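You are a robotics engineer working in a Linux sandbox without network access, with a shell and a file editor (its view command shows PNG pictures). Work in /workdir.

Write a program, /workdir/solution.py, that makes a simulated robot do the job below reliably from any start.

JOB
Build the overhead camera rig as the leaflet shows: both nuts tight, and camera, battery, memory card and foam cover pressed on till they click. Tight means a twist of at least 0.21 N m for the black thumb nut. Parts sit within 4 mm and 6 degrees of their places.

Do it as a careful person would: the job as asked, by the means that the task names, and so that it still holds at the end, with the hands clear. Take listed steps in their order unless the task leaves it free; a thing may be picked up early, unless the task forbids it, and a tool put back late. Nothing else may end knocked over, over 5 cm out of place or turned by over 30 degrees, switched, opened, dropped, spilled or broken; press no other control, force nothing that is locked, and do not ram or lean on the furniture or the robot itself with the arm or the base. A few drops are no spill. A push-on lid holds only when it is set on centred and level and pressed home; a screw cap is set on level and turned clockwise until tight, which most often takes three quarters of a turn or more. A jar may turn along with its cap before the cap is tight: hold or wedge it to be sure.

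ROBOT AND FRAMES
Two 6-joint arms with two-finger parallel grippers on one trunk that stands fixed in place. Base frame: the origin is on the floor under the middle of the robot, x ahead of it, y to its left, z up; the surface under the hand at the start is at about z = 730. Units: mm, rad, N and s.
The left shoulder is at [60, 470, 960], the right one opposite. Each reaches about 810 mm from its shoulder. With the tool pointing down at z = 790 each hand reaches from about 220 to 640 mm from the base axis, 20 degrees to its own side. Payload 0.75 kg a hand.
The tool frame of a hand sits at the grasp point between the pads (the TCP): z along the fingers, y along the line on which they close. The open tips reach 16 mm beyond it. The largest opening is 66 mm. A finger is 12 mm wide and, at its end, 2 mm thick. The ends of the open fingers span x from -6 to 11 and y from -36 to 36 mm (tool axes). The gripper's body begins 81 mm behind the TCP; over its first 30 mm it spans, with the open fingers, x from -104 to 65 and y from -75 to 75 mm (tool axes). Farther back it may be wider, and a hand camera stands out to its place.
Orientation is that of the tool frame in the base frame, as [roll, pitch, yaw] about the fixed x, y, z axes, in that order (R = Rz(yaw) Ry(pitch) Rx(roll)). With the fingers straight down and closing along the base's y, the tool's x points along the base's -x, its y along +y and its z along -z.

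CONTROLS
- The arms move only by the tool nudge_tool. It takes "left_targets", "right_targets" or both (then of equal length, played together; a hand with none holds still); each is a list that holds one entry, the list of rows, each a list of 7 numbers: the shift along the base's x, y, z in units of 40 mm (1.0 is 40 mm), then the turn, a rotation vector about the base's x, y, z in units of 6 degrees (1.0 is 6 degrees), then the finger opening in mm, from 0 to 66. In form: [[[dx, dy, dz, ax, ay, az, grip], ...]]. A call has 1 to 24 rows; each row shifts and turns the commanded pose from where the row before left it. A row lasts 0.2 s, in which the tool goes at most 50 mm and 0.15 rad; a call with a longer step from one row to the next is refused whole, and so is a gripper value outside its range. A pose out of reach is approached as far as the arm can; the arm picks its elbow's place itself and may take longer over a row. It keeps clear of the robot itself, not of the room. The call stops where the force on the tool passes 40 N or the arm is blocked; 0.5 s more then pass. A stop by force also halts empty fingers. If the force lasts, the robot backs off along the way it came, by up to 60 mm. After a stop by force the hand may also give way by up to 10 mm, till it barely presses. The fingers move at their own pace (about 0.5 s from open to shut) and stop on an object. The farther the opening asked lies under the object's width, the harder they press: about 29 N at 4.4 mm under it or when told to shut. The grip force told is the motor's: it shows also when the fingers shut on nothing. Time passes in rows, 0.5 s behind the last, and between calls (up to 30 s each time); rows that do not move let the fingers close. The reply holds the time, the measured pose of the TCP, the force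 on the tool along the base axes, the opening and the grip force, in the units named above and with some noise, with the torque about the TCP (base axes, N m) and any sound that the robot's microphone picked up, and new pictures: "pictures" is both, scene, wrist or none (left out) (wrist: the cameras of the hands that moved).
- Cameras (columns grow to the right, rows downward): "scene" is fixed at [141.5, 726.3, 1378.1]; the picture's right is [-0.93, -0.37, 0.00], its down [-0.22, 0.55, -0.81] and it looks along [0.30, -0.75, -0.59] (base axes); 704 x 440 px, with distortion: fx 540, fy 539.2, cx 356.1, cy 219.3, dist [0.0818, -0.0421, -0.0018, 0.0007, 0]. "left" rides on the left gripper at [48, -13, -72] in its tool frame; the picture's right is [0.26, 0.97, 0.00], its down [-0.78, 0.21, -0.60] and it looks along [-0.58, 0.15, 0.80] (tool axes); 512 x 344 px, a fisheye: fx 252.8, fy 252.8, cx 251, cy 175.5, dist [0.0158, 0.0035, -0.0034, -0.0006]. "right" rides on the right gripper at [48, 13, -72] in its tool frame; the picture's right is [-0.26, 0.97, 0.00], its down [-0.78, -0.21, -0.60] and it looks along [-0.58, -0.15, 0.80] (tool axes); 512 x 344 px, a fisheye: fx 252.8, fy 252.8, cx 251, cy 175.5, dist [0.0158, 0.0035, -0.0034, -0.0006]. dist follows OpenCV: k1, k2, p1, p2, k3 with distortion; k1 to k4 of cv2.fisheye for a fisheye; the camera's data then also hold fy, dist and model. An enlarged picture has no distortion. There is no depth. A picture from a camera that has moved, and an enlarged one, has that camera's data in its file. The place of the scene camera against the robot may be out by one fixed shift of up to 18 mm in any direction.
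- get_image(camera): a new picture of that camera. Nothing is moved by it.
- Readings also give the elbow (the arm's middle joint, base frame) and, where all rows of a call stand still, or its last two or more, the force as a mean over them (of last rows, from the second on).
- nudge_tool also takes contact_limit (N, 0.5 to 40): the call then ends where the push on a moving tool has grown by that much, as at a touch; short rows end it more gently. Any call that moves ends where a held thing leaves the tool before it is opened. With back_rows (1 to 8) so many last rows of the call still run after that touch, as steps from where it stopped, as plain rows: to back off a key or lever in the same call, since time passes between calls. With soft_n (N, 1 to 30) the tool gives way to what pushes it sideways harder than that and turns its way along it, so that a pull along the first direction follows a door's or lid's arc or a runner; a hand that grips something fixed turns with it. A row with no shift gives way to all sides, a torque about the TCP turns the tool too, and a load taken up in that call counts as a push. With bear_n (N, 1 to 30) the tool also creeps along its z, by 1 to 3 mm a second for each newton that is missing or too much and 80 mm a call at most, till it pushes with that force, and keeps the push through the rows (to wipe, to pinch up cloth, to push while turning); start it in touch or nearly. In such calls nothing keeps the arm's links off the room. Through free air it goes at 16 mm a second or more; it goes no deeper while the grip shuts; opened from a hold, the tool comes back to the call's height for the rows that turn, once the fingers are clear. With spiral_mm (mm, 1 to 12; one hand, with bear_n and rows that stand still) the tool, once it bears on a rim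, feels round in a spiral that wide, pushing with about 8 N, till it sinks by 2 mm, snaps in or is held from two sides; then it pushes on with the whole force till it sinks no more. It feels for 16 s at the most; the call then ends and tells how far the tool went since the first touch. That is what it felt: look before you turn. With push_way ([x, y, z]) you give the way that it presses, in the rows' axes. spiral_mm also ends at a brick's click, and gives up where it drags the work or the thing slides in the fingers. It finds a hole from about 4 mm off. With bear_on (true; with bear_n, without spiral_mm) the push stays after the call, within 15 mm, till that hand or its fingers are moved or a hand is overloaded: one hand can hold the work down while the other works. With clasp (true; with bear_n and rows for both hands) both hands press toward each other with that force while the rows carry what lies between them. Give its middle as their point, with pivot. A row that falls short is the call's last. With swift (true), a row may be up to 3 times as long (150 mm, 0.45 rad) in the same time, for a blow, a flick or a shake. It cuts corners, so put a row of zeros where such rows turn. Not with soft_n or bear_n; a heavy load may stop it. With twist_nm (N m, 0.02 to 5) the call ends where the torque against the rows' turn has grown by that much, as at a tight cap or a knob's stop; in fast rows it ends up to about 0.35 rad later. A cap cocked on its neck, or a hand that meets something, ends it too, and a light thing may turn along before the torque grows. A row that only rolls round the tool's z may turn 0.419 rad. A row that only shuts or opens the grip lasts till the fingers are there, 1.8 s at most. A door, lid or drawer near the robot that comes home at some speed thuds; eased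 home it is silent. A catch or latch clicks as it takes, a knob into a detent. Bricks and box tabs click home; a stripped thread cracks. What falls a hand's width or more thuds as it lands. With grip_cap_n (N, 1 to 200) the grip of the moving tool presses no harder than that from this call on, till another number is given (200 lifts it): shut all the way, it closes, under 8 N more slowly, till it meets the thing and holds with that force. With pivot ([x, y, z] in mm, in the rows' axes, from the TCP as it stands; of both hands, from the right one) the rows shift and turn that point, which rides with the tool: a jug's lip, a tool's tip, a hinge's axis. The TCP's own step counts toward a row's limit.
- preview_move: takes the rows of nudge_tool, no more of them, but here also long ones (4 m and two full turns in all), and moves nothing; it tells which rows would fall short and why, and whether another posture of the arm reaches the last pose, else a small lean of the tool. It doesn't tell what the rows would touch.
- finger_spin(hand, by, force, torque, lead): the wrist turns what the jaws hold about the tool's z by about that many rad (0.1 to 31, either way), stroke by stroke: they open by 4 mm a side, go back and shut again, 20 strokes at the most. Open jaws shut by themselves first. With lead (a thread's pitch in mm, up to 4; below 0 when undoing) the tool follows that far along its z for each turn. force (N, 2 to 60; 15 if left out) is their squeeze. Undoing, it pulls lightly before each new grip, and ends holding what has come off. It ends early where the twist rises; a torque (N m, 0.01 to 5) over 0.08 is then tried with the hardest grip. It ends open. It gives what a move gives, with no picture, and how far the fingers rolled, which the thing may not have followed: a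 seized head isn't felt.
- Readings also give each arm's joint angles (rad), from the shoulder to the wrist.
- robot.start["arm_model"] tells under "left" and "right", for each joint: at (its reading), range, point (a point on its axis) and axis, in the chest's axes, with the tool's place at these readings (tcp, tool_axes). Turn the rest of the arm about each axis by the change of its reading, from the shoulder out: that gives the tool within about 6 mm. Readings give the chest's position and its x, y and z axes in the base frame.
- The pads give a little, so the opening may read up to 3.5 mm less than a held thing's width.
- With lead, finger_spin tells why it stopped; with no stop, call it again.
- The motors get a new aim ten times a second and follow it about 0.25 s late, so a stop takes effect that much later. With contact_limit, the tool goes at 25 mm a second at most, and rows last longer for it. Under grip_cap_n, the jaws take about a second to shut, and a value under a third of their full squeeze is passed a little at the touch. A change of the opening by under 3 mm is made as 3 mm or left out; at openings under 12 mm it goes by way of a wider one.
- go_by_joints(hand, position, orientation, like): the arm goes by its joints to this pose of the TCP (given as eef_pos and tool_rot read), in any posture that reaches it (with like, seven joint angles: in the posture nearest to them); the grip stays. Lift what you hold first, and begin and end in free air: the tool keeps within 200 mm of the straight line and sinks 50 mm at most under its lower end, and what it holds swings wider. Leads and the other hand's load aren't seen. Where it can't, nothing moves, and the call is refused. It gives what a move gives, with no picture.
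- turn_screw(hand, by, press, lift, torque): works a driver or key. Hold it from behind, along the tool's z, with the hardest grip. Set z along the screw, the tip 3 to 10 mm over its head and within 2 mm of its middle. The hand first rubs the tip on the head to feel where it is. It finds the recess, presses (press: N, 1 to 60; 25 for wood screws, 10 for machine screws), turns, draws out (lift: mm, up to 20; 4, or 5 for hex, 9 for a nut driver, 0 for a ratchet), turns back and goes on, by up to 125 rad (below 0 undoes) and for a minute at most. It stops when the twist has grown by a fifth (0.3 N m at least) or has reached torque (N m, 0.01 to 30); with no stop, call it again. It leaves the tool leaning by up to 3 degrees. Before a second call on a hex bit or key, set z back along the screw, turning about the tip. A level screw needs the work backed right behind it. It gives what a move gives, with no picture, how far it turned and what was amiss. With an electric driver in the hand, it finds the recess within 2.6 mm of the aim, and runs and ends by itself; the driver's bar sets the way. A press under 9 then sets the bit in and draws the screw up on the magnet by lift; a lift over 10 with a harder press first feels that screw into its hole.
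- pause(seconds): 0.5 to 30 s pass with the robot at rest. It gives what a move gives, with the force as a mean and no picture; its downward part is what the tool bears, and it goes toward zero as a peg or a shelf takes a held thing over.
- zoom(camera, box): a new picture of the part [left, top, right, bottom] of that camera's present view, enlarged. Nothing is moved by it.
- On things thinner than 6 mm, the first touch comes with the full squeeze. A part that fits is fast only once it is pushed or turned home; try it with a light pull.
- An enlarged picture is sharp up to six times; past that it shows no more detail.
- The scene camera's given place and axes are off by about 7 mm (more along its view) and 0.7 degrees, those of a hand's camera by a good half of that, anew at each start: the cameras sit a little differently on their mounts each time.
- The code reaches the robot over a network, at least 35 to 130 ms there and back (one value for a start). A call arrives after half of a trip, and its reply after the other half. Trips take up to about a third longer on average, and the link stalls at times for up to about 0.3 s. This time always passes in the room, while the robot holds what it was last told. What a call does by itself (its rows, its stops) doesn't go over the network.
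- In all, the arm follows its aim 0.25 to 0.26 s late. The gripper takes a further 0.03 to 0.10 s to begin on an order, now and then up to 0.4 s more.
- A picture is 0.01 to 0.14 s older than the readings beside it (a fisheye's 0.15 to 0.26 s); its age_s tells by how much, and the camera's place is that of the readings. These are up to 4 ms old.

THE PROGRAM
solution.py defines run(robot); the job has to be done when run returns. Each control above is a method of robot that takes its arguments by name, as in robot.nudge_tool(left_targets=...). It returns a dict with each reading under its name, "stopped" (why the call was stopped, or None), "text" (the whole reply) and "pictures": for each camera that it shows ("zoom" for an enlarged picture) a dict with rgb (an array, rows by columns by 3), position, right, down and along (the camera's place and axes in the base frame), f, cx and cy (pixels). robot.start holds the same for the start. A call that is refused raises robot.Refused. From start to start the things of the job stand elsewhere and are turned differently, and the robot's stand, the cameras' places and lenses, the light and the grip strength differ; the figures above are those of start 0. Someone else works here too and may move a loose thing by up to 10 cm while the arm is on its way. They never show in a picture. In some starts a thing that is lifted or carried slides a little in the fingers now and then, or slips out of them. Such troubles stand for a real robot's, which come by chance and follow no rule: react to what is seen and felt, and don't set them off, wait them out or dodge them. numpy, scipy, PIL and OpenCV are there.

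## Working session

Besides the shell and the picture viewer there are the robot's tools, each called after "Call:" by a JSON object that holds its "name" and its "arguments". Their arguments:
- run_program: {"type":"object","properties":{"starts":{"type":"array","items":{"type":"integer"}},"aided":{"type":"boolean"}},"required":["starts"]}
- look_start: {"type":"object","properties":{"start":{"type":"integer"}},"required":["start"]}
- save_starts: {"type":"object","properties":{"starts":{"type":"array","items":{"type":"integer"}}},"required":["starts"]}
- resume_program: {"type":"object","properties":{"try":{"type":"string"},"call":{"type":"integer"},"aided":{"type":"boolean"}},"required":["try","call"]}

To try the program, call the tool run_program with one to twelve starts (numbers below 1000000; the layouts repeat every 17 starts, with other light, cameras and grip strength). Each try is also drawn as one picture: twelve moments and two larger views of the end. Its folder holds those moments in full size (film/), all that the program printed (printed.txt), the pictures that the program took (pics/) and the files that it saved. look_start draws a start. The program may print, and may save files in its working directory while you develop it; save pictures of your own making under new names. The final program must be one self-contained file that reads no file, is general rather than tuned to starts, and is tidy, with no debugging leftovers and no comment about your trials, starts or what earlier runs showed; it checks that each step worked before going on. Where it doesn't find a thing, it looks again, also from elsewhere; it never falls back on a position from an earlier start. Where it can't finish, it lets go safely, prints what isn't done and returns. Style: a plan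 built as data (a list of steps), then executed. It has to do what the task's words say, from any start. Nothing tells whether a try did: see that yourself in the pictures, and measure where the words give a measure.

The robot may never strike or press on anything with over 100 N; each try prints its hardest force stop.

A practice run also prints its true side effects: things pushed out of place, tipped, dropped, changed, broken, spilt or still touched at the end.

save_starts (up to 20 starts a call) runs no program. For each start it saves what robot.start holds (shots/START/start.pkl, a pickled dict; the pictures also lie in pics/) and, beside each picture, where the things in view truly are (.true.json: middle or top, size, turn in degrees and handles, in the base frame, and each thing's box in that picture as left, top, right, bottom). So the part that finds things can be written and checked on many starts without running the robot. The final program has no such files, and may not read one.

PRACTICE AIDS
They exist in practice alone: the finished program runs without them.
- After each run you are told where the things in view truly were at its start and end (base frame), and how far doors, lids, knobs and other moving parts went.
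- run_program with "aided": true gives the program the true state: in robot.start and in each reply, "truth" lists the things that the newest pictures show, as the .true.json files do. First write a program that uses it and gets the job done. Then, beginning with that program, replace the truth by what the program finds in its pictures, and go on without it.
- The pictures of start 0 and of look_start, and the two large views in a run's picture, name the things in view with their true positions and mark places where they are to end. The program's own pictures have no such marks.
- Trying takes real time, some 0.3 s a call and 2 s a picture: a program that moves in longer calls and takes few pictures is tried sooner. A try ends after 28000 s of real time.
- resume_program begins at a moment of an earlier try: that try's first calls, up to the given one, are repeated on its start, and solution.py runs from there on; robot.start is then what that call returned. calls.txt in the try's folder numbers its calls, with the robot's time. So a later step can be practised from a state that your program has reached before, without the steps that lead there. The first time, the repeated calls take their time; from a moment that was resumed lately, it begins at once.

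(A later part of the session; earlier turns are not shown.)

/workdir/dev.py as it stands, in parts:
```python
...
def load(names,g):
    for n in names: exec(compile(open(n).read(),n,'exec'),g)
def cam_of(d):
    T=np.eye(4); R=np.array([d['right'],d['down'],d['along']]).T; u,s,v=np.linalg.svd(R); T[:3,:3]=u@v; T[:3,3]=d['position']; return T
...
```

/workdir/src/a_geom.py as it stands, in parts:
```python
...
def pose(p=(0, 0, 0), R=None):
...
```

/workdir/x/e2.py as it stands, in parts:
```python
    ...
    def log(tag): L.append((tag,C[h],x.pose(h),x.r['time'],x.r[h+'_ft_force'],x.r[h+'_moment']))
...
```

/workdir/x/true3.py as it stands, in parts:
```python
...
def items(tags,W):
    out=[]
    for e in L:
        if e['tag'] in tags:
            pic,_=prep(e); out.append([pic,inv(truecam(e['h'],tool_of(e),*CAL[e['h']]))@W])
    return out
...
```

```bash
cd /workdir && cat src/h_look.py src/i_route.py x/e3.py dev.py build.py
```

```text
# ---------------------------------------------------------------- looking

GOOD_FIT = 0.45


class Watcher(Robot):
    """Takes pictures with the hands' cameras and fits the things' shapes to them."""

    def add(self, name, kind):
        self.things.append(Thing(self.belief, name, kind))
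        return self.things[-1]

    def snap(self, hand, points=None, margin=12):
        """An enlarged picture that holds the given points of the base frame; without points, the widest one."""
        low, high = np.zeros(2), hand.view_size
        if points is not None:
            pixels = np.clip(hand.pixels(carry(inv(hand.camera.T), points)), low, high)
            low, high = pixels.min(0) - margin, pixels.max(0) + margin
        size = int(np.clip((high - low).max(), 70, hand.view_size[1] - 4))
        left, top = np.clip((low + high - size) / 2, 1, hand.view_size - size - 1).astype(int).tolist()
        reply = self.take(self.robot.zoom(camera=hand.side, box=[left, top, left + size, top + size]))
        return Picture(reply['pictures']['zoom'])

    def screen(self, picture, hand, thing):
        """Tell the picture what may hide the thing."""
        blocks = [t.blocks for t in self.things if t.known and t is not thing and t.kind is not BOARD]
        blocks += [carry(h.T, finger_blocks(h.opening, 1.2)) for h in self.hands] + [self.other(hand).blocks[8:]]
        picture.screens = carry(inv(hand.camera.T), np.concatenate(blocks))[:, BLOCK_FACES].reshape(-1, 3, 3)

    def accept(self, hand, thing, fit):
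        """Take a fit into the belief."""
        middle = fit.points.mean(0)
        size = 2.5 * np.sqrt(fit.points.var(0).sum())
        surprise = gap(inv(hand.camera.T) @ thing.T, fit.T)
        ray = np.r_[unit(middle), 0, 0, 0] * norm(middle) * 0.3 / size
        blur = np.outer(ray, ray) + spread_of(pose(fit.T[:3, 3]), 0.12 + 0.02 * norm(surprise[:3]),
                                              np.degrees(0.2 / size + 0.03 * norm(surprise[3:])), middle)
        self.belief.update(thing, hand.camera, fit.T, fit.information, fit.pull, blur)

    def sight(self, hand, picture, thing):
        """Fit the thing near where it is believed to be: True if it is seen there, False if it is
        missing, None if too little of it would show."""
        self.screen(picture, hand, thing)
        prior = inv(hand.camera.T) @ thing.T
        if len(picture.outline(thing.kind.shape, prior, 60)) < 25:
            return None
        spread = self.belief.spread(thing, hand.camera)
        spread += spread_of(prior, 0.4, 0.3, carry(prior, thing.kind.shape.centre))
        fit = picture.fit(thing.kind.shape, prior, 2 * spread)
        off = gap(prior, fit.T)
        if fit.score < GOOD_FIT or len(fit.points) < 20 or off @ np.linalg.solve(spread, off) > 45:
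            return False
        self.accept(hand, thing, fit)
        return True

    def look(self, hand, things, points=None, also=()):
        """Take a picture of the things, or of the given points, and sight each of them in it."""
        if points is None:
            points = np.concatenate([thing.blocks.reshape(-1, 3) for thing in things])
        picture = self.snap(hand, points)
        for thing in also:
            self.sight(hand, picture, thing)
        return [self.sight(hand, picture, thing) for thing in things]

    def check_mount(self, hand):
        """Find how the camera sits on the gripper from a picture of the fingers."""
        shape = finger_shape(hand.opening)
        picture = self.snap(hand, carry(hand.T, shape.corners), 25)
        fit = picture.fit(shape, inv(hand.camera.local), 2 * self.belief.spread(hand, hand.camera))
        if fit.score > GOOD_FIT:
            self.accept(hand, hand, fit)
        return fit.score > GOOD_FIT


# ---------------------------------------------------------------- getting about

TABLE_Z, BOARD_Z = 730.0, 742.0
ROOM = np.array([span(-500, 1500, -1200, 1200, 600, TABLE_Z)]
                + [block(150, 150, 700, 900, 60, s * 470) for s in SIDES] + [span(-300, 60, -90, 90, 700, 1800)])
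UNSEEN = np.array([span(230, 850, -620, 560, 700, 975)])
# In the board's frame: what stands round it (the leaflet, the cupboard and the cloth).
ROUND_BOARD = np.array([np.r_[rect(190, 440, -12, 345), rect(60, 440, 310, 410)], span(-260, 700, -900, -660, -12, 1200),
                        span(60, 300, 400, 640, -12, 45)])
TRAVEL_ROOM = 22.0


class Traveller(Watcher):
    """Finds ways round the things, and places to look from."""

    def __init__(self, robot):
        super().__init__(robot)
        self.board = self.add('board', BOARD)
        self.board.put(None, shift(490, 0, BOARD_Z), (80, 80, 1.5), (0.15, 0.15, 3))
        self.surveyed = False
        self.chance = np.random.default_rng(1)

    def obstacles(self, without=(), arm=None):
        """The blocks of the room and of the things not held, and those of one arm with its load."""
        blocks = [ROOM, carry(self.board.T, ROUND_BOARD) if self.surveyed else UNSEEN]
        blocks += [t.blocks for t in self.things
                   if t.known and t not in without and not any(t is hand.holds for hand in self.hands)]
        if arm is not None:
            blocks.append(arm.blocks_at(arm.q, arm.opening, arm.load if arm.holds not in without else NO_BLOCKS)[0])
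        return np.concatenate(blocks)

    def waypoints(self, hand, ends):
        """Postures to pass through: above and behind both ends, and others high over the table."""
        tools = hand.frames(ends)[-1]
        found = []
        for q, T in zip(ends, tools):
            inward = unit((hand.shoulder - T[:3, 3]) * (1, 1, 0))
            for back, pull, up in ((40, 0, 0), (0, 0, 45), (40, 0, 45), (0, 60, 20), (0, 40, 110), (0, 120, 110), (0, 100, 230)):
                found.append(nearest(hand.angles(pose(pull * inward + (0, 0, up)) @ T @ shift(z=-back)), q))
        share = self.chance.random((24, 1))
        mixed = ends[0] + share * (ends[1] - ends[0]) + self.chance.normal(0, 0.15, (24, 6))
        mixed[:, 1] -= self.chance.uniform(0.1, 0.8, 24)
        mixed[:, 2] += self.chance.uniform(-0.3, 0.6, 24)
        found = np.r_[found, mixed]
        return found[((found > LOWEST) & (found < HIGHEST)).all(1)]

    def route(self, hand, goal):
        """Joint readings, one a row, of a short free way to the goal; None if none is found."""
        fixed, ends = self.obstacles(arm=self.other(hand)), np.array([hand.q, goal])
        opening = hand.opening if hand.holds else max(hand.opening, hand.grip)

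        def room(qs):
            return clearance(hand.blocks_at(qs, opening, hand.load), fixed)

        end_room = room(ends)

        def free(qs):
            near_ends = np.minimum(0.7 * end_room, end_room - 1) + 0.1 * apart(qs[:, None], ends)
            return room(qs) >= np.minimum(near_ends.min(1), TRAVEL_ROOM)

        nodes = ends
        for _ in range(4):
            cost = apart(nodes[:, None], nodes) + 40
            checked = set()
            for _ in range(40):
                length, before = dijkstra(cost, indices=0, return_predecessors=True)
                if np.isinf(length[1]):
                    break
                chain = [1]
                while chain[0] != 0:
                    chain.insert(0, before[chain[0]])
                for a, b in zip(chain, chain[1:]):
                    count = int(apart(nodes[a], nodes[b]) / 20) + 3
                    if (a, b) not in checked and not free(np.linspace(nodes[a], nodes[b], count)).all():
                        cost[a, b] = cost[b, a] = 0
                        break
                    checked.add((a, b))
                else:
                    pace = 32 if hand.holds else 45
                    qs = [q for a, b in zip(chain, chain[1:]) for q in hand.sweep(nodes[a], nodes[b], pace)]
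                    return qs[:-1] + [0.3 * ([hand.q] + qs)[-2] + 0.7 * goal, goal]
            more = self.waypoints(hand, ends)
            nodes = np.r_[ends, more[free(more)], nodes[2:]]
        return None

    def travel(self, hand, goal):
        """Go to a posture, after the other arm has made way if it has to."""
        other = self.other(hand)
        crowded = clearance(hand.blocks_at(goal, WIDEST, hand.load), other.blocks)[0] < 15
        if crowded and not other.holds:
            self.park(other)
        path = self.route(hand, goal)
        if path is None and not other.holds:
            self.park(other)
            path = self.route(hand, goal)
        if path is None:
            raise Trouble('no free way for the %s arm' % hand.side)
        self.drive({hand: path})

    def park(self, hand):
        goal = hand.angles(shift(270, 400 * hand.sign, 1090) @ DOWN)[0]
        if apart(hand.q, goal) > 60:
            path = self.route(hand, goal)
            if path is None:
                raise Trouble('no free way to park the %s arm' % hand.side)
            self.drive({hand: path}, hold=0)

    def viewpoint(self, hand, target, distance, wish, ignore=()):
        """A posture from which the hand's camera has a clear view of the target from about that distance.
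        wish gives a cost for camera poses."""
        around, down, roll, far = (a.ravel() for a in np.meshgrid(
            np.arange(-180, 180, 20), (20, 35, 50, 65, 80), np.arange(-180, 180, 30), (0.85, 1, 1.25, 1.6, 2.1)))
        cameras = (pose(target) @ turn('z', around) @ turn('y', 90 + down) @ shift(z=-distance * far)
                   @ turn('z', roll) @ turn('x', -10))
        qs = hand.angles(cameras @ inv(hand.camera.local))
        cost = strain(qs) + apart(qs, hand.q) / 500 + (wish(cameras) + 3 * np.abs(np.log(far)))[:, None]
        order = np.argsort(cost, None)[:min(np.isfinite(cost).sum(), 900)]
        fixed = self.obstacles(arm=self.other(hand) if self.other(hand).holds else None)
        screens = [t.blocks for t in self.things if t.known and t not in ignore and t.kind is not BOARD]
        screens = np.concatenate(screens + [self.other(hand).blocks if self.other(hand).holds else NO_BLOCKS])
        probes = target + np.array([(0, 0, 0), (9, 0, 5), (-9, 0, 5), (0, 9, 5), (0, -9, 5)])
        for first in range(0, len(order), 30):
            chunk = order[first:first + 30]
            room = clearance(hand.blocks_at(qs.reshape(-1, 6)[chunk], WIDEST, hand.load), fixed)
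            for k in chunk[room > 25]:
                seen_from = inv(cameras[k // 2])
                if not hidden(carry(seen_from, probes), carry(seen_from, screens)[:, BLOCK_FACES].reshape(-1, 3, 3)).any():
                    return qs.reshape(-1, 6)[k]
        return None


def facing(direction, weight=3.0):
    """A wish for cameras that look in this direction."""
    return lambda cameras: weight * norm(cameras[:, :3, 2] - unit(direction), 1)
import pickle
def run(robot):
    w=Traveller(robot); L=[]
    class Rec:
        Refused=robot.Refused
        def __getattr__(s,n):
            def f(**k):
                r=getattr(robot,n)(**k); L.append((n,k,r)); return r
            return f
    w.robot=Rec()
    for h in w.hands: w.set_grip(h,24,3); print('mount',w.check_mount(h)); h.grip=66
    for h in w.hands:
        for at,d,dist in VIEWS:
            m=np.array([1,h.sign,1])
            q=w.viewpoint(h,np.array(at,float)*m,dist,facing(np.array(d)*m))
            w.travel(h,q)
            print('  err',(gap(h.frames(q)[-1],h.T)*[1,1,1,1e3,1e3,1e3]).round(1),(h.bias*1e3).round(1),file=open('log.txt','a'))
            w.snap(h)
    pickle.dump((robot.start,L),open('log.pkl','wb'))
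VIEWS=[((480,0,742),(1,-.5,-2),380),((520,0,742),(0,-1,-1.5),380),((520,0,742),(1,0,-1),420),((340,150,742),(0,0,-1),340),((560,260,742),(.5,0,-1),380),((400,380,742),(0,0,-1),340)]
"""dev helpers"""
import glob,pickle,json,sys,time
import numpy as np, cv2
np.set_printoptions(precision=2,suppress=True,linewidth=200)
def load(names,g):
    for n in names: exec(compile(open(n).read(),n,'exec'),g)
def cam_of(d):
    T=np.eye(4); R=np.array([d['right'],d['down'],d['along']]).T; u,s,v=np.linalg.svd(R); T[:3,:3]=u@v; T[:3,3]=d['position']; return T
def draw(pic,items,scale=1,bright=1.0):
    im=cv2.resize(np.clip(255*(pic.rgb[...,::-1]/255.)**(1/bright),0,255).astype(np.uint8),None,fx=scale,fy=scale,interpolation=cv2.INTER_CUBIC)
    for n,(sh,T) in enumerate(items):
        k=pic.outline(sh,T,900); P=sh.points[k]@T[:3,:3].T+T[:3,3]
        for u,v in (pic.project(P)+.5)*scale-.5: 
            if 0<=u<im.shape[1]-1 and 0<=v<im.shape[0]-1: im[int(round(v)),int(round(u))]=[(0,255,0),(255,0,255),(0,255,255),(255,255,0)][n%4]
    return im
def grid(ims,cols,out='v/m1.png',scale=1):
    ims=[cv2.resize(i,None,fx=scale,fy=scale,interpolation=cv2.INTER_AREA) for i in ims]
    h=max(i.shape[0] for i in ims); w=max(i.shape[1] for i in ims)
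    M=np.zeros(((len(ims)+cols-1)//cols*h,cols*w,3),np.uint8)
    for k,i in enumerate(ims): M[k//cols*h:k//cols*h+i.shape[0],k%cols*w:k%cols*w+i.shape[1]]=i
    cv2.imwrite(out,M)
def flip(im): return cv2.rotate(im,cv2.ROTATE_180)
def bundle(G,make,P,items,fixed=(),iters=4,spread=(6,2.5),tight=0.6,verbose=True):
    """items: list of [pic,T(camera frame)]; fits poses and params P (dict) of make(**P)."""
    P=dict(P); names=[k for k in P if k not in fixed]
    for it in range(iters):
        S=make(**P); D=[]
        for k in names:
            Q=dict(P); Q[k]+=1e-4; S2=make(**Q)
            D.append((S2.points-S.points)/1e-4 if S2.points.shape==S.points.shape else np.zeros_like(S.points))
        D=np.array(D); H=np.eye(len(names))*1.0; b=np.zeros(len(names)); sc=[]
        for item in items:
            pic,T=item[:2]
            if len(item)==2:
                f=pic.fit(S,T,G['spread_of'](T,spread[0],1)+G['spread_of'](T,0,spread[1],np.zeros(3))); item.append(0)
            else: f=pic.settle(S,T,T,G['spread_of'](T,2,1),4 if it<iters/2 else 0)
            item[1]=T=f.T; item[2]=f.score; sc.append(f.score)
            if f.score<0.25: continue
            k=pic.outline(S,T,900); px,n,J=pic.linearise(S,T,k)
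            near=max(2,6-it); off,cl=pic.edges_near(px,n,near)
            A=np.einsum('nj,mnj->nm',J[:,:3],D[:,k]@T[:3,:3].T)
            w=cl/(1+(off/max(tight,near-2))**2)**2
            Hp=J.T@(w[:,None]*J)+np.diag([.01]*3+[10]*3); B=J.T@(w[:,None]*A); Hi=np.linalg.inv(Hp)
            H+=A.T@(w[:,None]*A)-B.T@Hi@B; b+=A.T@(w*off)-B.T@Hi@(J.T@(w*off))
        d=np.linalg.solve(H,b)
        for k,x in zip(names,d): P[k]=float(P[k]+1.3*x)
    if verbose: print(', '.join(f'{k}={P[k]:.2f}' for k in names),'| scores',np.round(sc,2))
    return P
"""./py build.py [extra files...]: solution.py = src/*.py + extras"""
import glob,sys
open('solution.py','w').write(''.join(open(f).read() for f in sorted(glob.glob('src/*.py')))+''.join('\n\n'+open(f).read() for f in sys.argv[1:]))
compile(open('solution.py').read(),'solution.py','exec')
```

```bash
cd /workdir && ./py build.py x/e3.py && ls x v shots runs | head -150; cat x/t1.py; cat zm.py montage.py
```

```text
runs:
002_start1
003_start0
004_start0
005_start0
006_start0
007_start0
008_start3
008_start5
009_start3
009_start4
009_start6
009_start9
010_start0
010_start3
011_start8
012_start3
013_start3

shots:
0
1
10
11
12
13
14
15
16
2
3
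4
5
6
7
8
9

v:
m1.png
m2.png

x:
a1.py
a10.py
a11.py
a12.py
a13.py
a14.py
a15.py
a16.py
a2.py
a3.py
a4.py
a5.py
a6.py
a7.py
a8.py
a9.py
calib.pkl
e1.py
e2.py
e3.py
e_parts.py
kin.py
lib0.py
t1.py
true3.py
from dev import *
G=globals(); load(sorted(glob.glob('src/*.py'))+['x/e3.py'],G)
class Rb: start=pickle.load(open('shots/3/start.pkl','rb'))
w=Traveller(Rb())
for h in w.hands:
    for at,d,dist in VIEWS:
        m=np.array([1,h.sign,1]); t=time.time()
        q=w.viewpoint(h,np.array(at,float)*m,dist,facing(np.array(d)*m)); t1=time.time(); p=w.route(h,q); h.q=q
        print(h.side,h.camera.T[:3,3].round(),h.camera.T[:3,2],q,len(p),'%.2f %.2f'%(t1-t,time.time()-t1))
import cv2,glob,numpy as np,sys
def zm(fs,cols,scale=1,rot=True,out='v/m1.png',label=False):
    ims=[cv2.imread(f) for f in fs]
    ims=[cv2.rotate(i,cv2.ROTATE_180) if rot and 'scene' not in f else i for i,f in zip(ims,fs)]
    ims=[cv2.resize(i,None,fx=scale,fy=scale,interpolation=cv2.INTER_AREA) for i in ims]
    h=max(i.shape[0] for i in ims); w=max(i.shape[1] for i in ims)
    M=np.zeros(((len(ims)+cols-1)//cols*h,cols*w,3),np.uint8)
    for k,i in enumerate(ims):
        if label: cv2.putText(i,fs[k].split('/')[-1][:-4],(3,12),0,0.45,(0,0,255),1)
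        M[k//cols*h:k//cols*h+i.shape[0],k%cols*w:k%cols*w+i.shape[1]]=i
    cv2.imwrite(out,M)
if __name__=='__main__':
    zm(sys.argv[3:],int(sys.argv[1]),float(sys.argv[2]),label=True)
import sys, cv2, numpy as np
def montage(files, out, cols=3, scale=1.0, label=True):
    ims=[cv2.imread(f) for f in files]
    ims=[cv2.resize(i,None,fx=scale,fy=scale,interpolation=cv2.INTER_AREA if scale<1 else cv2.INTER_CUBIC) for i in ims]
    h=max(i.shape[0] for i in ims); w=max(i.shape[1] for i in ims)
    rows=(len(ims)+cols-1)//cols
    M=np.zeros((rows*h,cols*w,3),np.uint8)
    for k,i in enumerate(ims):
        if label: cv2.putText(i,files[k][-28:],(3,12),0,0.4,(0,255,255),1)
        M[k//cols*h:k//cols*h+i.shape[0],k%cols*w:k%cols*w+i.shape[1]]=i
    cv2.imwrite(out,M)
if __name__=='__main__':
    montage(sys.argv[4:],sys.argv[1],int(sys.argv[2]),float(sys.argv[3]))
```

View /workdir/start0/pics/000_scene.png

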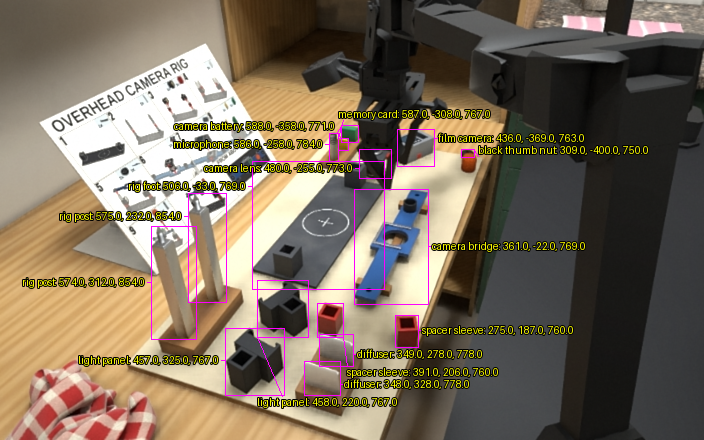

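Call:
{"name": "run_program", "arguments": {"starts": [2,4,6,11,13,15,16,0]}}

```text
start 2: the program crashed; ended at 2 s after 2 calls; force stops 0; side effects: none; picture: runs/014_start2/film.png
truly, at the start (base frame, mm): rig foot middle [610.0, -53.0, 769.0], turned -89.0 degrees; rig post middle [674.0, 278.0, 854.0], turned -89.0 degrees; spacer sleeve middle [384.0, 225.0, 760.0], turned -48.0 degrees; light panel middle [580.0, 191.0, 767.0], turned -179.0 degrees; diffuser middle [449.0, 295.0, 778.0], turned -89.0 degrees; rig post middle [675.0, 198.0, 854.0], turned -89.0 degrees; spacer sleeve middle [391.0, 26.0, 760.0], turned 0.0 degrees; light panel middle [549.0, 295.0, 767.0], turned -159.0 degrees; diffuser middle [449.0, 245.0, 778.0], turned -89.0 degrees; camera bridge middle [460.0, -56.0, 769.0], turned -89.0 degrees; camera lens middle [584.0, -276.0, 773.0], turned 84.0 degrees; microphone middle [684.0, -292.0, 784.0], turned -89.0 degrees; black thumb nut middle [493.0, -280.0, 750.0], turned -89.0 degrees; black thumb nut middle [418.0, -297.0, 750.0], turned 170.0 degrees; film camera middle [540.0, -425.0, 763.0], turned -108.0 degrees; camera battery middle [685.0, -392.0, 771.0], turned -89.0 degrees
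truly, at the end (base frame, mm): rig foot middle [610.0, -53.0, 769.0], turned -89.0 degrees; rig post middle [674.0, 278.0, 854.0], turned -89.0 degrees; spacer sleeve middle [384.0, 225.0, 760.0], turned -48.0 degrees; light panel middle [580.0, 191.0, 767.0], turned -179.0 degrees; diffuser middle [449.0, 295.0, 778.0], turned -89.0 degrees; rig post middle [675.0, 198.0, 854.0], turned -89.0 degrees; spacer sleeve middle [391.0, 26.0, 760.0], turned 0.0 degrees; light panel middle [549.0, 295.0, 767.0], turned -159.0 degrees; diffuser middle [449.0, 245.0, 778.0], turned -89.0 degrees; camera bridge middle [460.0, -56.0, 769.0], turned -89.0 degrees; camera lens middle [584.0, -276.0, 773.0], turned 84.0 degrees; microphone middle [684.0, -292.0, 784.0], turned -89.0 degrees; black thumb nut middle [493.0, -280.0, 750.0], turned -89.0 degrees; black thumb nut middle [418.0, -297.0, 750.0], turned 170.0 degrees; film camera middle [540.0, -425.0, 763.0], turned -108.0 degrees; camera battery middle [685.0, -392.0, 771.0], turned -89.0 degrees
Traceback (most recent call last):
  File "solution.py", line 1135, in run
    for h in w.hands: w.set_grip(h,24,3); print('mount',w.check_mount(h)); h.grip=66
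                                                        ~~~~~~~~~~~~~^^^
  File "solution.py", line 982, in check_mount
    picture = self.snap(hand, carry(hand.T, shape.corners), 25)
  File "solution.py", line 935, in snap
    reply = self.take(self.robot.zoom(camera=hand.side, box=[left, top, left + size, top + size]))
  File "solution.py", line 854, in take
    hand.read(reply)
    ~~~~~~~~~^^^^^^^
  File "solution.py", line 731, in read
    self.pose_read = pose(reply[self.side + '_eef_pos'],
                          ~~~~~^^^^^^^^^^^^^^^^^^^^^^^^
KeyError: 'left_eef_pos'

start 4: the program crashed; ended at 1 s after 2 calls; force stops 0; side effects: none; picture: runs/014_start4/film.png
truly, at the start (base frame, mm): rig foot middle [568.0, -20.0, 769.0], turned -90.0 degrees; rig post middle [638.0, 310.0, 854.0], turned -90.0 degrees; spacer sleeve middle [330.0, 258.0, 760.0], turned -61.0 degrees; light panel middle [517.0, 223.0, 767.0], turned 64.0 degrees; diffuser middle [413.0, 331.0, 778.0], turned -90.0 degrees; rig post middle [638.0, 230.0, 854.0], turned -90.0 degrees; spacer sleeve middle [347.0, 192.0, 760.0], turned -135.0 degrees; light panel middle [542.0, 315.0, 767.0], turned -180.0 degrees; diffuser middle [413.0, 281.0, 778.0], turned -90.0 degrees; camera bridge middle [418.0, -20.0, 769.0], turned -90.0 degrees; camera lens middle [519.0, -246.0, 773.0], turned 2.0 degrees; microphone middle [638.0, -260.0, 784.0], turned -90.0 degrees; black thumb nut middle [367.0, -291.0, 750.0], turned 165.0 degrees; black thumb nut middle [441.0, -396.0, 750.0], turned 151.0 degrees; film camera middle [543.0, -430.0, 760.0], turned 113.0 degrees; camera battery middle [638.0, -360.0, 771.0], turned -90.0 degrees
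truly, at the end (base frame, mm): rig foot middle [568.0, -20.0, 769.0], turned -90.0 degrees; rig post middle [638.0, 310.0, 854.0], turned -90.0 degrees; spacer sleeve middle [330.0, 258.0, 760.0], turned -61.0 degrees; light panel middle [517.0, 223.0, 767.0], turned 64.0 degrees; diffuser middle [413.0, 331.0, 778.0], turned -90.0 degrees; rig post middle [638.0, 230.0, 854.0], turned -90.0 degrees; spacer sleeve middle [347.0, 192.0, 760.0], turned -135.0 degrees; light panel middle [542.0, 315.0, 767.0], turned -180.0 degrees; diffuser middle [413.0, 281.0, 778.0], turned -90.0 degrees; camera bridge middle [418.0, -20.0, 769.0], turned -90.0 degrees; camera lens middle [519.0, -246.0, 773.0], turned 2.0 degrees; microphone middle [638.0, -260.0, 784.0], turned -90.0 degrees; black thumb nut middle [367.0, -291.0, 750.0], turned 165.0 degrees; black thumb nut middle [441.0, -396.0, 750.0], turned 151.0 degrees; film camera middle [543.0, -430.0, 760.0], turned 113.0 degrees; camera battery middle [638.0, -360.0, 771.0], turned -90.0 degrees
Traceback (most recent call last):
  File "solution.py", line 1135, in run
    for h in w.hands: w.set_grip(h,24,3); print('mount',w.check_mount(h)); h.grip=66
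                                                        ~~~~~~~~~~~~~^^^
  File "solution.py", line 982, in check_mount
    picture = self.snap(hand, carry(hand.T, shape.corners), 25)
  File "solution.py", line 935, in snap
    reply = self.take(self.robot.zoom(camera=hand.side, box=[left, top, left + size, top + size]))
  File "solution.py", line 854, in take
    hand.read(reply)
    ~~~~~~~~~^^^^^^^
  File "solution.py", line 731, in read
    self.pose_read = pose(reply[self.side + '_eef_pos'],
                          ~~~~~^^^^^^^^^^^^^^^^^^^^^^^^
KeyError: 'left_eef_pos'

start 6: the program crashed; ended at 1 s after 2 calls; force stops 0; side effects: none; picture: runs/014_start6/film.png
truly, at the start (base frame, mm): rig foot middle [518.0, -20.0, 769.0], turned -90.0 degrees; rig post middle [588.0, 310.0, 854.0], turned -90.0 degrees; spacer sleeve middle [318.0, 392.0, 754.0], turned -133.0 degrees; light panel middle [502.0, 205.0, 767.0], turned -173.0 degrees; diffuser middle [363.0, 331.0, 778.0], turned -90.0 degrees; rig post middle [588.0, 230.0, 854.0], turned -90.0 degrees; spacer sleeve middle [294.0, -23.0, 760.0], turned -150.0 degrees; light panel middle [423.0, 404.0, 761.0], turned -90.0 degrees; diffuser middle [363.0, 281.0, 778.0], turned -90.0 degrees; camera bridge middle [368.0, -20.0, 769.0], turned -90.0 degrees; camera lens middle [491.0, -255.0, 773.0], turned -94.0 degrees; microphone middle [588.0, -260.0, 784.0], turned -90.0 degrees; black thumb nut middle [289.0, -271.0, 750.0], turned -12.0 degrees; black thumb nut middle [399.0, -258.0, 750.0], turned 170.0 degrees; film camera middle [473.0, -355.0, 763.0], turned 0.0 degrees; camera battery middle [588.0, -360.0, 771.0], turned -90.0 degrees
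truly, at the end (base frame, mm): rig foot middle [518.0, -20.0, 769.0], turned -90.0 degrees; rig post middle [588.0, 310.0, 854.0], turned -90.0 degrees; spacer sleeve middle [318.0, 392.0, 754.0], turned -133.0 degrees; light panel middle [502.0, 205.0, 767.0], turned -173.0 degrees; diffuser middle [363.0, 331.0, 778.0], turned -90.0 degrees; rig post middle [588.0, 230.0, 854.0], turned -90.0 degrees; spacer sleeve middle [294.0, -23.0, 760.0], turned -150.0 degrees; light panel middle [423.0, 404.0, 761.0], turned -90.0 degrees; diffuser middle [363.0, 281.0, 778.0], turned -90.0 degrees; camera bridge middle [368.0, -20.0, 769.0], turned -90.0 degrees; camera lens middle [491.0, -255.0, 773.0], turned -94.0 degrees; microphone middle [588.0, -260.0, 784.0], turned -90.0 degrees; black thumb nut middle [289.0, -271.0, 750.0], turned -12.0 degrees; black thumb nut middle [399.0, -258.0, 750.0], turned 170.0 degrees; film camera middle [473.0, -355.0, 763.0], turned 0.0 degrees; camera battery middle [588.0, -360.0, 771.0], turned -90.0 degrees
Traceback (most recent call last):
  File "solution.py", line 1135, in run
    for h in w.hands: w.set_grip(h,24,3); print('mount',w.check_mount(h)); h.grip=66
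                                                        ~~~~~~~~~~~~~^^^
  File "solution.py", line 982, in check_mount
    picture = self.snap(hand, carry(hand.T, shape.corners), 25)
  File "solution.py", line 935, in snap
    reply = self.take(self.robot.zoom(camera=hand.side, box=[left, top, left + size, top + size]))
  File "solution.py", line 854, in take
    hand.read(reply)
    ~~~~~~~~~^^^^^^^
  File "solution.py", line 731, in read
    self.pose_read = pose(reply[self.side + '_eef_pos'],
                          ~~~~~^^^^^^^^^^^^^^^^^^^^^^^^
KeyError: 'left_eef_pos'

start 11: the program crashed; ended at 1 s after 2 calls; force stops 0; side effects: none; picture: runs/014_start11/film.png
truly, at the start (base frame, mm): rig foot middle [568.0, -12.0, 769.0], turned -90.0 degrees; rig post middle [636.0, 319.0, 854.0], turned -90.0 degrees; spacer sleeve middle [398.0, 225.0, 760.0], turned 119.0 degrees; light panel middle [541.0, 233.0, 767.0], turned -180.0 degrees; diffuser middle [411.0, 338.0, 778.0], turned -90.0 degrees; rig post middle [637.0, 239.0, 854.0], turned -90.0 degrees; spacer sleeve middle [347.0, -1.0, 760.0], turned -119.0 degrees; light panel middle [511.0, 396.0, 763.0], turned 154.0 degrees; diffuser middle [411.0, 288.0, 778.0], turned -90.0 degrees; camera bridge middle [418.0, -12.0, 769.0], turned -90.0 degrees; camera lens middle [501.0, -258.0, 773.0], turned -12.0 degrees; microphone middle [639.0, -251.0, 784.0], turned -90.0 degrees; black thumb nut middle [342.0, -160.0, 750.0], turned -172.0 degrees; black thumb nut middle [370.0, -275.0, 750.0], turned 27.0 degrees; film camera middle [444.0, -423.0, 760.0], turned 91.0 degrees; camera battery middle [639.0, -351.0, 771.0], turned -90.0 degrees
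truly, at the end (base frame, mm): rig foot middle [568.0, -12.0, 769.0], turned -90.0 degrees; rig post middle [636.0, 319.0, 854.0], turned -90.0 degrees; spacer sleeve middle [398.0, 225.0, 760.0], turned 119.0 degrees; light panel middle [541.0, 233.0, 767.0], turned -180.0 degrees; diffuser middle [411.0, 338.0, 778.0], turned -90.0 degrees; rig post middle [637.0, 239.0, 854.0], turned -90.0 degrees; spacer sleeve middle [347.0, -1.0, 760.0], turned -119.0 degrees; light panel middle [511.0, 396.0, 763.0], turned 154.0 degrees; diffuser middle [411.0, 288.0, 778.0], turned -90.0 degrees; camera bridge middle [418.0, -12.0, 769.0], turned -90.0 degrees; camera lens middle [501.0, -258.0, 773.0], turned -12.0 degrees; microphone middle [639.0, -251.0, 784.0], turned -90.0 degrees; black thumb nut middle [342.0, -160.0, 750.0], turned -172.0 degrees; black thumb nut middle [370.0, -275.0, 750.0], turned 27.0 degrees; film camera middle [444.0, -423.0, 760.0], turned 91.0 degrees; camera battery middle [639.0, -351.0, 771.0], turned -90.0 degrees
Traceback (most recent call last):
  File "solution.py", line 1135, in run
    for h in w.hands: w.set_grip(h,24,3); print('mount',w.check_mount(h)); h.grip=66
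                                                        ~~~~~~~~~~~~~^^^
  File "solution.py", line 982, in check_mount
    picture = self.snap(hand, carry(hand.T, shape.corners), 25)
  File "solution.py", line 935, in snap
    reply = self.take(self.robot.zoom(camera=hand.side, box=[left, top, left + size, top + size]))
  File "solution.py", line 854, in take
    hand.read(reply)
    ~~~~~~~~~^^^^^^^
  File "solution.py", line 731, in read
    self.pose_read = pose(reply[self.side + '_eef_pos'],
                          ~~~~~^^^^^^^^^^^^^^^^^^^^^^^^
KeyError: 'left_eef_pos'

start 13: the program crashed; ended at 2 s after 2 calls; force stops 0; side effects: none; picture: runs/014_start13/film.png
truly, at the start (base frame, mm): rig foot middle [564.0, -63.0, 769.0], turned -97.0 degrees; rig post middle [577.0, 261.0, 854.0], turned -89.0 degrees; spacer sleeve middle [285.0, 305.0, 760.0], turned 99.0 degrees; light panel middle [482.0, 174.0, 767.0], turned -179.0 degrees; diffuser middle [351.0, 278.0, 778.0], turned -89.0 degrees; rig post middle [578.0, 181.0, 854.0], turned -89.0 degrees; spacer sleeve middle [328.0, 155.0, 760.0], turned -89.0 degrees; light panel middle [481.0, 264.0, 767.0], turned -179.0 degrees; diffuser middle [352.0, 228.0, 778.0], turned -89.0 degrees; camera bridge middle [361.0, -72.0, 769.0], turned -89.0 degrees; camera lens middle [509.0, -326.0, 773.0], turned 9.0 degrees; microphone middle [584.0, -309.0, 784.0], turned -89.0 degrees; black thumb nut middle [413.0, -292.0, 750.0], turned -175.0 degrees; black thumb nut middle [325.0, -343.0, 750.0], turned -26.0 degrees; film camera middle [496.0, -479.0, 760.0], turned -61.0 degrees; camera battery middle [585.0, -409.0, 771.0], turned -89.0 degrees
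truly, at the end (base frame, mm): rig foot middle [564.0, -63.0, 769.0], turned -97.0 degrees; rig post middle [577.0, 261.0, 854.0], turned -89.0 degrees; spacer sleeve middle [285.0, 305.0, 760.0], turned 99.0 degrees; light panel middle [482.0, 174.0, 767.0], turned -179.0 degrees; diffuser middle [351.0, 278.0, 778.0], turned -89.0 degrees; rig post middle [578.0, 181.0, 854.0], turned -89.0 degrees; spacer sleeve middle [328.0, 155.0, 760.0], turned -89.0 degrees; light panel middle [481.0, 264.0, 767.0], turned -179.0 degrees; diffuser middle [352.0, 228.0, 778.0], turned -89.0 degrees; camera bridge middle [361.0, -72.0, 769.0], turned -89.0 degrees; camera lens middle [509.0, -326.0, 773.0], turned 9.0 degrees; microphone middle [584.0, -309.0, 784.0], turned -89.0 degrees; black thumb nut middle [413.0, -292.0, 750.0], turned -175.0 degrees; black thumb nut middle [325.0, -343.0, 750.0], turned -26.0 degrees; film camera middle [496.0, -479.0, 760.0], turned -61.0 degrees; camera battery middle [585.0, -409.0, 771.0], turned -89.0 degrees
Traceback (most recent call last):
  File "solution.py", line 1135, in run
    for h in w.hands: w.set_grip(h,24,3); print('mount',w.check_mount(h)); h.grip=66
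                                                        ~~~~~~~~~~~~~^^^
  File "solution.py", line 982, in check_mount
    picture = self.snap(hand, carry(hand.T, shape.corners), 25)
  File "solution.py", line 935, in snap
    reply = self.take(self.robot.zoom(camera=hand.side, box=[left, top, left + size, top + size]))
  File "solution.py", line 854, in take
    hand.read(reply)
    ~~~~~~~~~^^^^^^^
  File "solution.py", line 731, in read
    self.pose_read = pose(reply[self.side + '_eef_pos'],
                          ~~~~~^^^^^^^^^^^^^^^^^^^^^^^^
KeyError: 'left_eef_pos'

start 15: the program crashed; ended at 1 s after 2 calls; force stops 0; side effects: none; picture: runs/014_start15/film.png
truly, at the start (base frame, mm): rig foot middle [576.0, -67.0, 769.0], turned -95.0 degrees; rig post middle [590.0, 275.0, 854.0], turned -90.0 degrees; spacer sleeve middle [297.0, -28.0, 760.0], turned -108.0 degrees; light panel middle [473.0, 208.0, 767.0], turned 102.0 degrees; diffuser middle [365.0, 297.0, 778.0], turned -90.0 degrees; rig post middle [589.0, 195.0, 854.0], turned -90.0 degrees; spacer sleeve middle [290.0, 86.0, 760.0], turned 15.0 degrees; light panel middle [455.0, 326.0, 767.0], turned 180.0 degrees; diffuser middle [365.0, 247.0, 778.0], turned -90.0 degrees; camera bridge middle [368.0, -54.0, 769.0], turned -90.0 degrees; camera lens middle [402.0, -321.0, 773.0], turned 180.0 degrees; microphone middle [587.0, -295.0, 784.0], turned -90.0 degrees; black thumb nut middle [295.0, -262.0, 750.0], turned 117.0 degrees; black thumb nut middle [297.0, -324.0, 750.0], turned -12.0 degrees; film camera middle [484.0, -427.0, 763.0], turned -54.0 degrees; camera battery middle [586.0, -395.0, 771.0], turned -90.0 degrees
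truly, at the end (base frame, mm): rig foot middle [576.0, -67.0, 769.0], turned -95.0 degrees; rig post middle [590.0, 275.0, 854.0], turned -90.0 degrees; spacer sleeve middle [297.0, -28.0, 760.0], turned -108.0 degrees; light panel middle [473.0, 208.0, 767.0], turned 102.0 degrees; diffuser middle [365.0, 297.0, 778.0], turned -90.0 degrees; rig post middle [589.0, 195.0, 854.0], turned -90.0 degrees; spacer sleeve middle [290.0, 86.0, 760.0], turned 15.0 degrees; light panel middle [455.0, 326.0, 767.0], turned 180.0 degrees; diffuser middle [365.0, 247.0, 778.0], turned -90.0 degrees; camera bridge middle [368.0, -54.0, 769.0], turned -90.0 degrees; camera lens middle [402.0, -321.0, 773.0], turned 180.0 degrees; microphone middle [587.0, -295.0, 784.0], turned -90.0 degrees; black thumb nut middle [295.0, -262.0, 750.0], turned 117.0 degrees; black thumb nut middle [297.0, -324.0, 750.0], turned -12.0 degrees; film camera middle [484.0, -427.0, 763.0], turned -54.0 degrees; camera battery middle [586.0, -395.0, 771.0], turned -90.0 degrees
Traceback (most recent call last):
  File "solution.py", line 1135, in run
    for h in w.hands: w.set_grip(h,24,3); print('mount',w.check_mount(h)); h.grip=66
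                                                        ~~~~~~~~~~~~~^^^
  File "solution.py", line 982, in check_mount
    picture = self.snap(hand, carry(hand.T, shape.corners), 25)
  File "solution.py", line 935, in snap
    reply = self.take(self.robot.zoom(camera=hand.side, box=[left, top, left + size, top + size]))
  File "solution.py", line 854, in take
    hand.read(reply)
    ~~~~~~~~~^^^^^^^
  File "solution.py", line 731, in read
    self.pose_read = pose(reply[self.side + '_eef_pos'],
                          ~~~~~^^^^^^^^^^^^^^^^^^^^^^^^
KeyError: 'left_eef_pos'

start 16: the program crashed; ended at 2 s after 2 calls; force stops 0; side effects: none; picture: runs/014_start16/film.png
truly, at the start (base frame, mm): rig foot middle [564.0, -24.0, 769.0], turned -89.0 degrees; rig post middle [628.0, 307.0, 854.0], turned -89.0 degrees; spacer sleeve middle [326.0, 320.0, 760.0], turned -164.0 degrees; light panel middle [534.0, 220.0, 767.0], turned -179.0 degrees; diffuser middle [403.0, 324.0, 778.0], turned -89.0 degrees; rig post middle [630.0, 227.0, 854.0], turned -89.0 degrees; spacer sleeve middle [336.0, 137.0, 760.0], turned 157.0 degrees; light panel middle [501.0, 377.0, 765.0], turned 143.0 degrees; diffuser middle [404.0, 274.0, 778.0], turned -89.0 degrees; camera bridge middle [414.0, -27.0, 769.0], turned -89.0 degrees; camera lens middle [533.0, -260.0, 773.0], turned -89.0 degrees; microphone middle [639.0, -263.0, 784.0], turned -89.0 degrees; black thumb nut middle [367.0, -457.0, 738.0], turned 13.0 degrees; black thumb nut middle [341.0, -191.0, 750.0], turned -115.0 degrees; film camera middle [526.0, -360.0, 763.0], turned 1.0 degrees; camera battery middle [641.0, -363.0, 771.0], turned -89.0 degrees
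truly, at the end (base frame, mm): rig foot middle [564.0, -24.0, 769.0], turned -89.0 degrees; rig post middle [628.0, 307.0, 854.0], turned -89.0 degrees; spacer sleeve middle [326.0, 320.0, 760.0], turned -164.0 degrees; light panel middle [534.0, 220.0, 767.0], turned -179.0 degrees; diffuser middle [403.0, 324.0, 778.0], turned -89.0 degrees; rig post middle [630.0, 227.0, 854.0], turned -89.0 degrees; spacer sleeve middle [336.0, 137.0, 760.0], turned 157.0 degrees; light panel middle [501.0, 377.0, 765.0], turned 143.0 degrees; diffuser middle [404.0, 274.0, 778.0], turned -89.0 degrees; camera bridge middle [414.0, -27.0, 769.0], turned -89.0 degrees; camera lens middle [533.0, -260.0, 773.0], turned -89.0 degrees; microphone middle [639.0, -263.0, 784.0], turned -89.0 degrees; black thumb nut middle [367.0, -457.0, 738.0], turned 13.0 degrees; black thumb nut middle [341.0, -191.0, 750.0], turned -115.0 degrees; film camera middle [526.0, -360.0, 763.0], turned 1.0 degrees; camera battery middle [641.0, -363.0, 771.0], turned -89.0 degrees
Traceback (most recent call last):
  File "solution.py", line 1135, in run
    for h in w.hands: w.set_grip(h,24,3); print('mount',w.check_mount(h)); h.grip=66
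                                                        ~~~~~~~~~~~~~^^^
  File "solution.py", line 982, in check_mount
    picture = self.snap(hand, carry(hand.T, shape.corners), 25)
  File "solution.py", line 935, in snap
    reply = self.take(self.robot.zoom(camera=hand.side, box=[left, top, left + size, top + size]))
  File "solution.py", line 854, in take
    hand.read(reply)
    ~~~~~~~~~^^^^^^^
  File "solution.py", line 731, in read
    self.pose_read = pose(reply[self.side + '_eef_pos'],
                          ~~~~~^^^^^^^^^^^^^^^^^^^^^^^^
KeyError: 'left_eef_pos'

start 0: the program crashed; ended at 2 s after 2 calls; force stops 0; side effects: none; picture: runs/014_start0/film.png
truly, at the start (base frame, mm): rig foot middle [506.0, -33.0, 769.0], turned 89.0 degrees; rig post middle [574.0, 312.0, 854.0], turned -89.0 degrees; spacer sleeve middle [391.0, 206.0, 760.0], turned -89.0 degrees; light panel middle [458.0, 220.0, 767.0], turned -21.0 degrees; diffuser middle [348.0, 328.0, 778.0], turned -89.0 degrees; rig post middle [575.0, 232.0, 854.0], turned -89.0 degrees; spacer sleeve middle [275.0, 187.0, 760.0], turned 23.0 degrees; light panel middle [457.0, 325.0, 767.0], turned -101.0 degrees; diffuser middle [349.0, 278.0, 778.0], turned -89.0 degrees; camera bridge middle [361.0, -22.0, 769.0], turned -89.0 degrees; camera lens middle [480.0, -255.0, 773.0], turned -89.0 degrees; microphone middle [586.0, -258.0, 784.0], turned -89.0 degrees; black thumb nut middle [309.0, -400.0, 750.0], turned -77.0 degrees; film camera middle [436.0, -369.0, 763.0], turned -119.0 degrees; camera battery middle [588.0, -358.0, 771.0], turned -89.0 degrees; memory card middle [587.0, -308.0, 767.0], turned -89.0 degrees
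truly, at the end (base frame, mm): rig foot middle [506.0, -33.0, 769.0], turned 89.0 degrees; rig post middle [574.0, 312.0, 854.0], turned -89.0 degrees; spacer sleeve middle [391.0, 206.0, 760.0], turned -89.0 degrees; light panel middle [458.0, 220.0, 767.0], turned -21.0 degrees; diffuser middle [348.0, 328.0, 778.0], turned -89.0 degrees; rig post middle [575.0, 232.0, 854.0], turned -89.0 degrees; spacer sleeve middle [275.0, 187.0, 760.0], turned 23.0 degrees; light panel middle [457.0, 325.0, 767.0], turned -101.0 degrees; diffuser middle [349.0, 278.0, 778.0], turned -89.0 degrees; camera bridge middle [361.0, -22.0, 769.0], turned -89.0 degrees; camera lens middle [480.0, -255.0, 773.0], turned -89.0 degrees; microphone middle [586.0, -258.0, 784.0], turned -89.0 degrees; black thumb nut middle [309.0, -400.0, 750.0], turned -77.0 degrees; film camera middle [436.0, -369.0, 763.0], turned -119.0 degrees; camera battery middle [588.0, -358.0, 771.0], turned -89.0 degrees; memory card middle [587.0, -308.0, 767.0], turned -89.0 degrees
Traceback (most recent call last):
  File "solution.py", line 1135, in run
    for h in w.hands: w.set_grip(h,24,3); print('mount',w.check_mount(h)); h.grip=66
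                                                        ~~~~~~~~~~~~~^^^
  File "solution.py", line 982, in check_mount
    picture = self.snap(hand, carry(hand.T, shape.corners), 25)
  File "solution.py", line 935, in snap
    reply = self.take(self.robot.zoom(camera=hand.side, box=[left, top, left + size, top + size]))
  File "solution.py", line 854, in take
    hand.read(reply)
    ~~~~~~~~~^^^^^^^
  File "solution.py", line 731, in read
    self.pose_read = pose(reply[self.side + '_eef_pos'],
                          ~~~~~^^^^^^^^^^^^^^^^^^^^^^^^
KeyError: 'left_eef_pos'
```

```bash
cd /workdir && cat > x/t2.py <<'E'
from dev import *
G=globals(); load(sorted(glob.glob('src/*.py')),G)
np.set_printoptions(precision=4)
L=pickle.load(open('runs/010_start3/log.pkl','rb'))
e=L[3]; print({k:v for k,v in e['pic'].items() if k!='rgb'}); print(e['r']['text'])
M={}
for e in L:
    h=e['h']; r=e['r']; T=pose(r[h+'_eef_pos'],Rotation.from_euler('xyz',r[h+'_tool_rot']).as_matrix())
    m=inv(T)@cam_of(e['pic']); M.setdefault(h,m); print(h,gap(M[h],m)*[1,1,1,1e3,1e3,1e3])
E
./py x/t2.py | cut -c1-400 | head -70
```

```text
{'position': array([337.4, -10.7, 923.4]), 'right': array([ 0.8579,  0.5129, -0.03  ]), 'down': array([ 0.4389, -0.7011,  0.562 ]), 'along': array([ 0.2673, -0.4954, -0.8265]), 'f': 530.5, 'cx': 257.1, 'cy': 386.8, 'age_s': 0.242}
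time: 11.2
left_eef_pos: [279.7, 376.8, 1077.6]
left_tool_rot: [3.137, -0.01, 3.138]
left_ft_force: [1.5, -1.2, -0.2]
left_moment: [-0.04, -0.05, 0.02]
left_gripper_width: 65.9
left_grip_force: 0.1
left_joint angles: [0.403, -0.387, 0.0, 1.901, 0.0, 1.641, 0.4]
left_elbow: [6.2, 493.1, 1260.1]
right_eef_pos: [360.0, -52.1, 850.0]
right_tool_rot: [-3.122, -0.047, 2.368]
right_ft_force: [-1.7, -3.0, 0.1]
right_moment: [-0.07, -0.01, 0.05]
right_gripper_width: 65.9
right_grip_force: 0.0
right_joint angles: [0.929, 0.684, 0.0, 1.244, 0.054, 1.225, 1.682]
right_elbow: [201.0, -280.8, 1155.0]
right joints allow a turn about the tool's z of: [1.222, -4.712]
chest position: [-0.1, 0.0, 960.0]
chest axes: [[1.0, 0.0, 0.0], [0.0, 1.0, 0.0], [0.0, 0.0, 1.0]]
right [0. 0. 0. 0. 0. 0.]
right [ 0.5956 -0.0016 -0.0371  0.5422  0.5435  0.6617]
right [ 0.3832  0.1071 -0.1834  1.4447 -0.1619  0.0223]
right [ 0.3034 -0.3241 -0.0499  0.4979  2.8125  0.1249]
right [ 0.0049  0.0943 -0.07   -0.4582  0.5504  0.0718]
right [ 1.0709  0.1045  0.065   0.5974  0.052  -0.0525]
right [ 0.1627  0.4596 -0.1331  0.7548  1.2529 -1.0601]
right [ 0.7732 -0.2684 -0.1562  0.6205  0.9049 -0.8084]
right [ 0.2756  0.4516  0.0692  3.5089 -0.9047  0.4205]
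right [ 0.3119  0.1719 -0.0472 -0.1091  1.1107 -1.5667]
right [ 0.8896 -0.0629 -0.1553  0.5628  0.9384  0.5859]
right [ 0.1346  0.158  -0.1591  1.2442  0.5416  0.3507]
right [ 0.3292 -0.2146 -0.2954  0.9327  1.626  -0.8716]
right [ 0.4233  0.1069  0.1051  0.7405 -0.1098 -0.5101]
right [ 0.5053 -0.1092 -0.1232  0.9054  0.4573  0.4792]
right [ 0.3248  0.1124 -0.0357  1.5867  0.3306 -0.5197]
right [ 0.1624 -0.3913  0.0409  0.1156  1.2056  2.4871]
right [ 0.2393  0.5229  0.1125  2.9164 -0.1619 -0.0517]
right [ 0.3399 -0.3277 -0.1135  0.9495  2.265   0.3571]
right [0.0473 0.318  0.1042 0.8437 0.1609 0.8275]
right [ 0.4474 -0.0755 -0.443   1.1968  1.6909  0.0782]
right [ 0.4143 -0.1859 -0.3984  2.5794  1.551  -0.2825]
right [ 0.0323  0.1477 -0.1907  1.781   0.9685  5.2961]
right [ 0.197   0.2525 -0.1018  2.3589  0.3495  0.7047]
right [ 0.2194 -0.0759 -0.3603  2.6328  2.6345  0.0037]
right [ 0.4126 -0.2131 -0.2314  0.4936  1.3228 -0.5747]
right [ 0.7222  0.113   0.0273  0.7936  0.5676 -0.2763]
right [ 0.2741 -0.1933 -0.0481  0.1848  2.6726  0.3696]
right [ 0.883  -0.0406 -0.1412  0.7678  0.8287  0.7599]
right [ 0.282  -0.1399 -0.0748  1.2928  2.8314  2.3821]
right [ 0.2766  0.2866 -0.0487  1.208   1.4894  0.2933]
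right [ 0.4435  0.0456 -0.2866  1.065  -0.3358  0.4341]
right [ 0.1978 -0.2997 -0.081   0.3911  1.487  -0.0985]
left [0. 0. 0. 0. 0. 0.]
left [-0.2444 -0.2221  0.1883 -0.1417 -0.653  -1.3392]
left [ 0.433   0.0475 -0.0335 -1.2337  1.3293 -1.0085]
left [ 0.1607  0.0576  0.3227 -0.9327 -0.4208 -1.2167]
left [-0.0431  0.4396  0.1632 -0.7548 -0.9734  0.0921]
left [-0.3021 -0.0306  0.1512  1.5175 -1.8784 -2.3253]
left [ 0.3289  0.3458  0.4005 -0.4497  0.707  -1.5766]
left [-0.2897 -0.2188  0.0422  1.7609 -1.9769  0.2425]
left [ 0.1205  0.1245  0.2026 -0.4221  0.2389 -1.2413]
left [-0.0488  0.2145  0.166   0.0474  0.7853 -1.1932]
left [ 0.1449  0.116   0.4111 -0.1452 -0.2557 -0.5375]
left [-0.08    0.1448  0.2865  1.1088  0.2761 -0.134 ]
left [-0.1347  0.2634  0.3717  0.0053 -0.7713 -1.1658]
left [ 0.5559 -0.0304  0.0666 -0.6513 -0.2751 -1.3217]
left [-0.0135 -0.168   0.3421  1.2808 -1.3386 -0.146 ]
```

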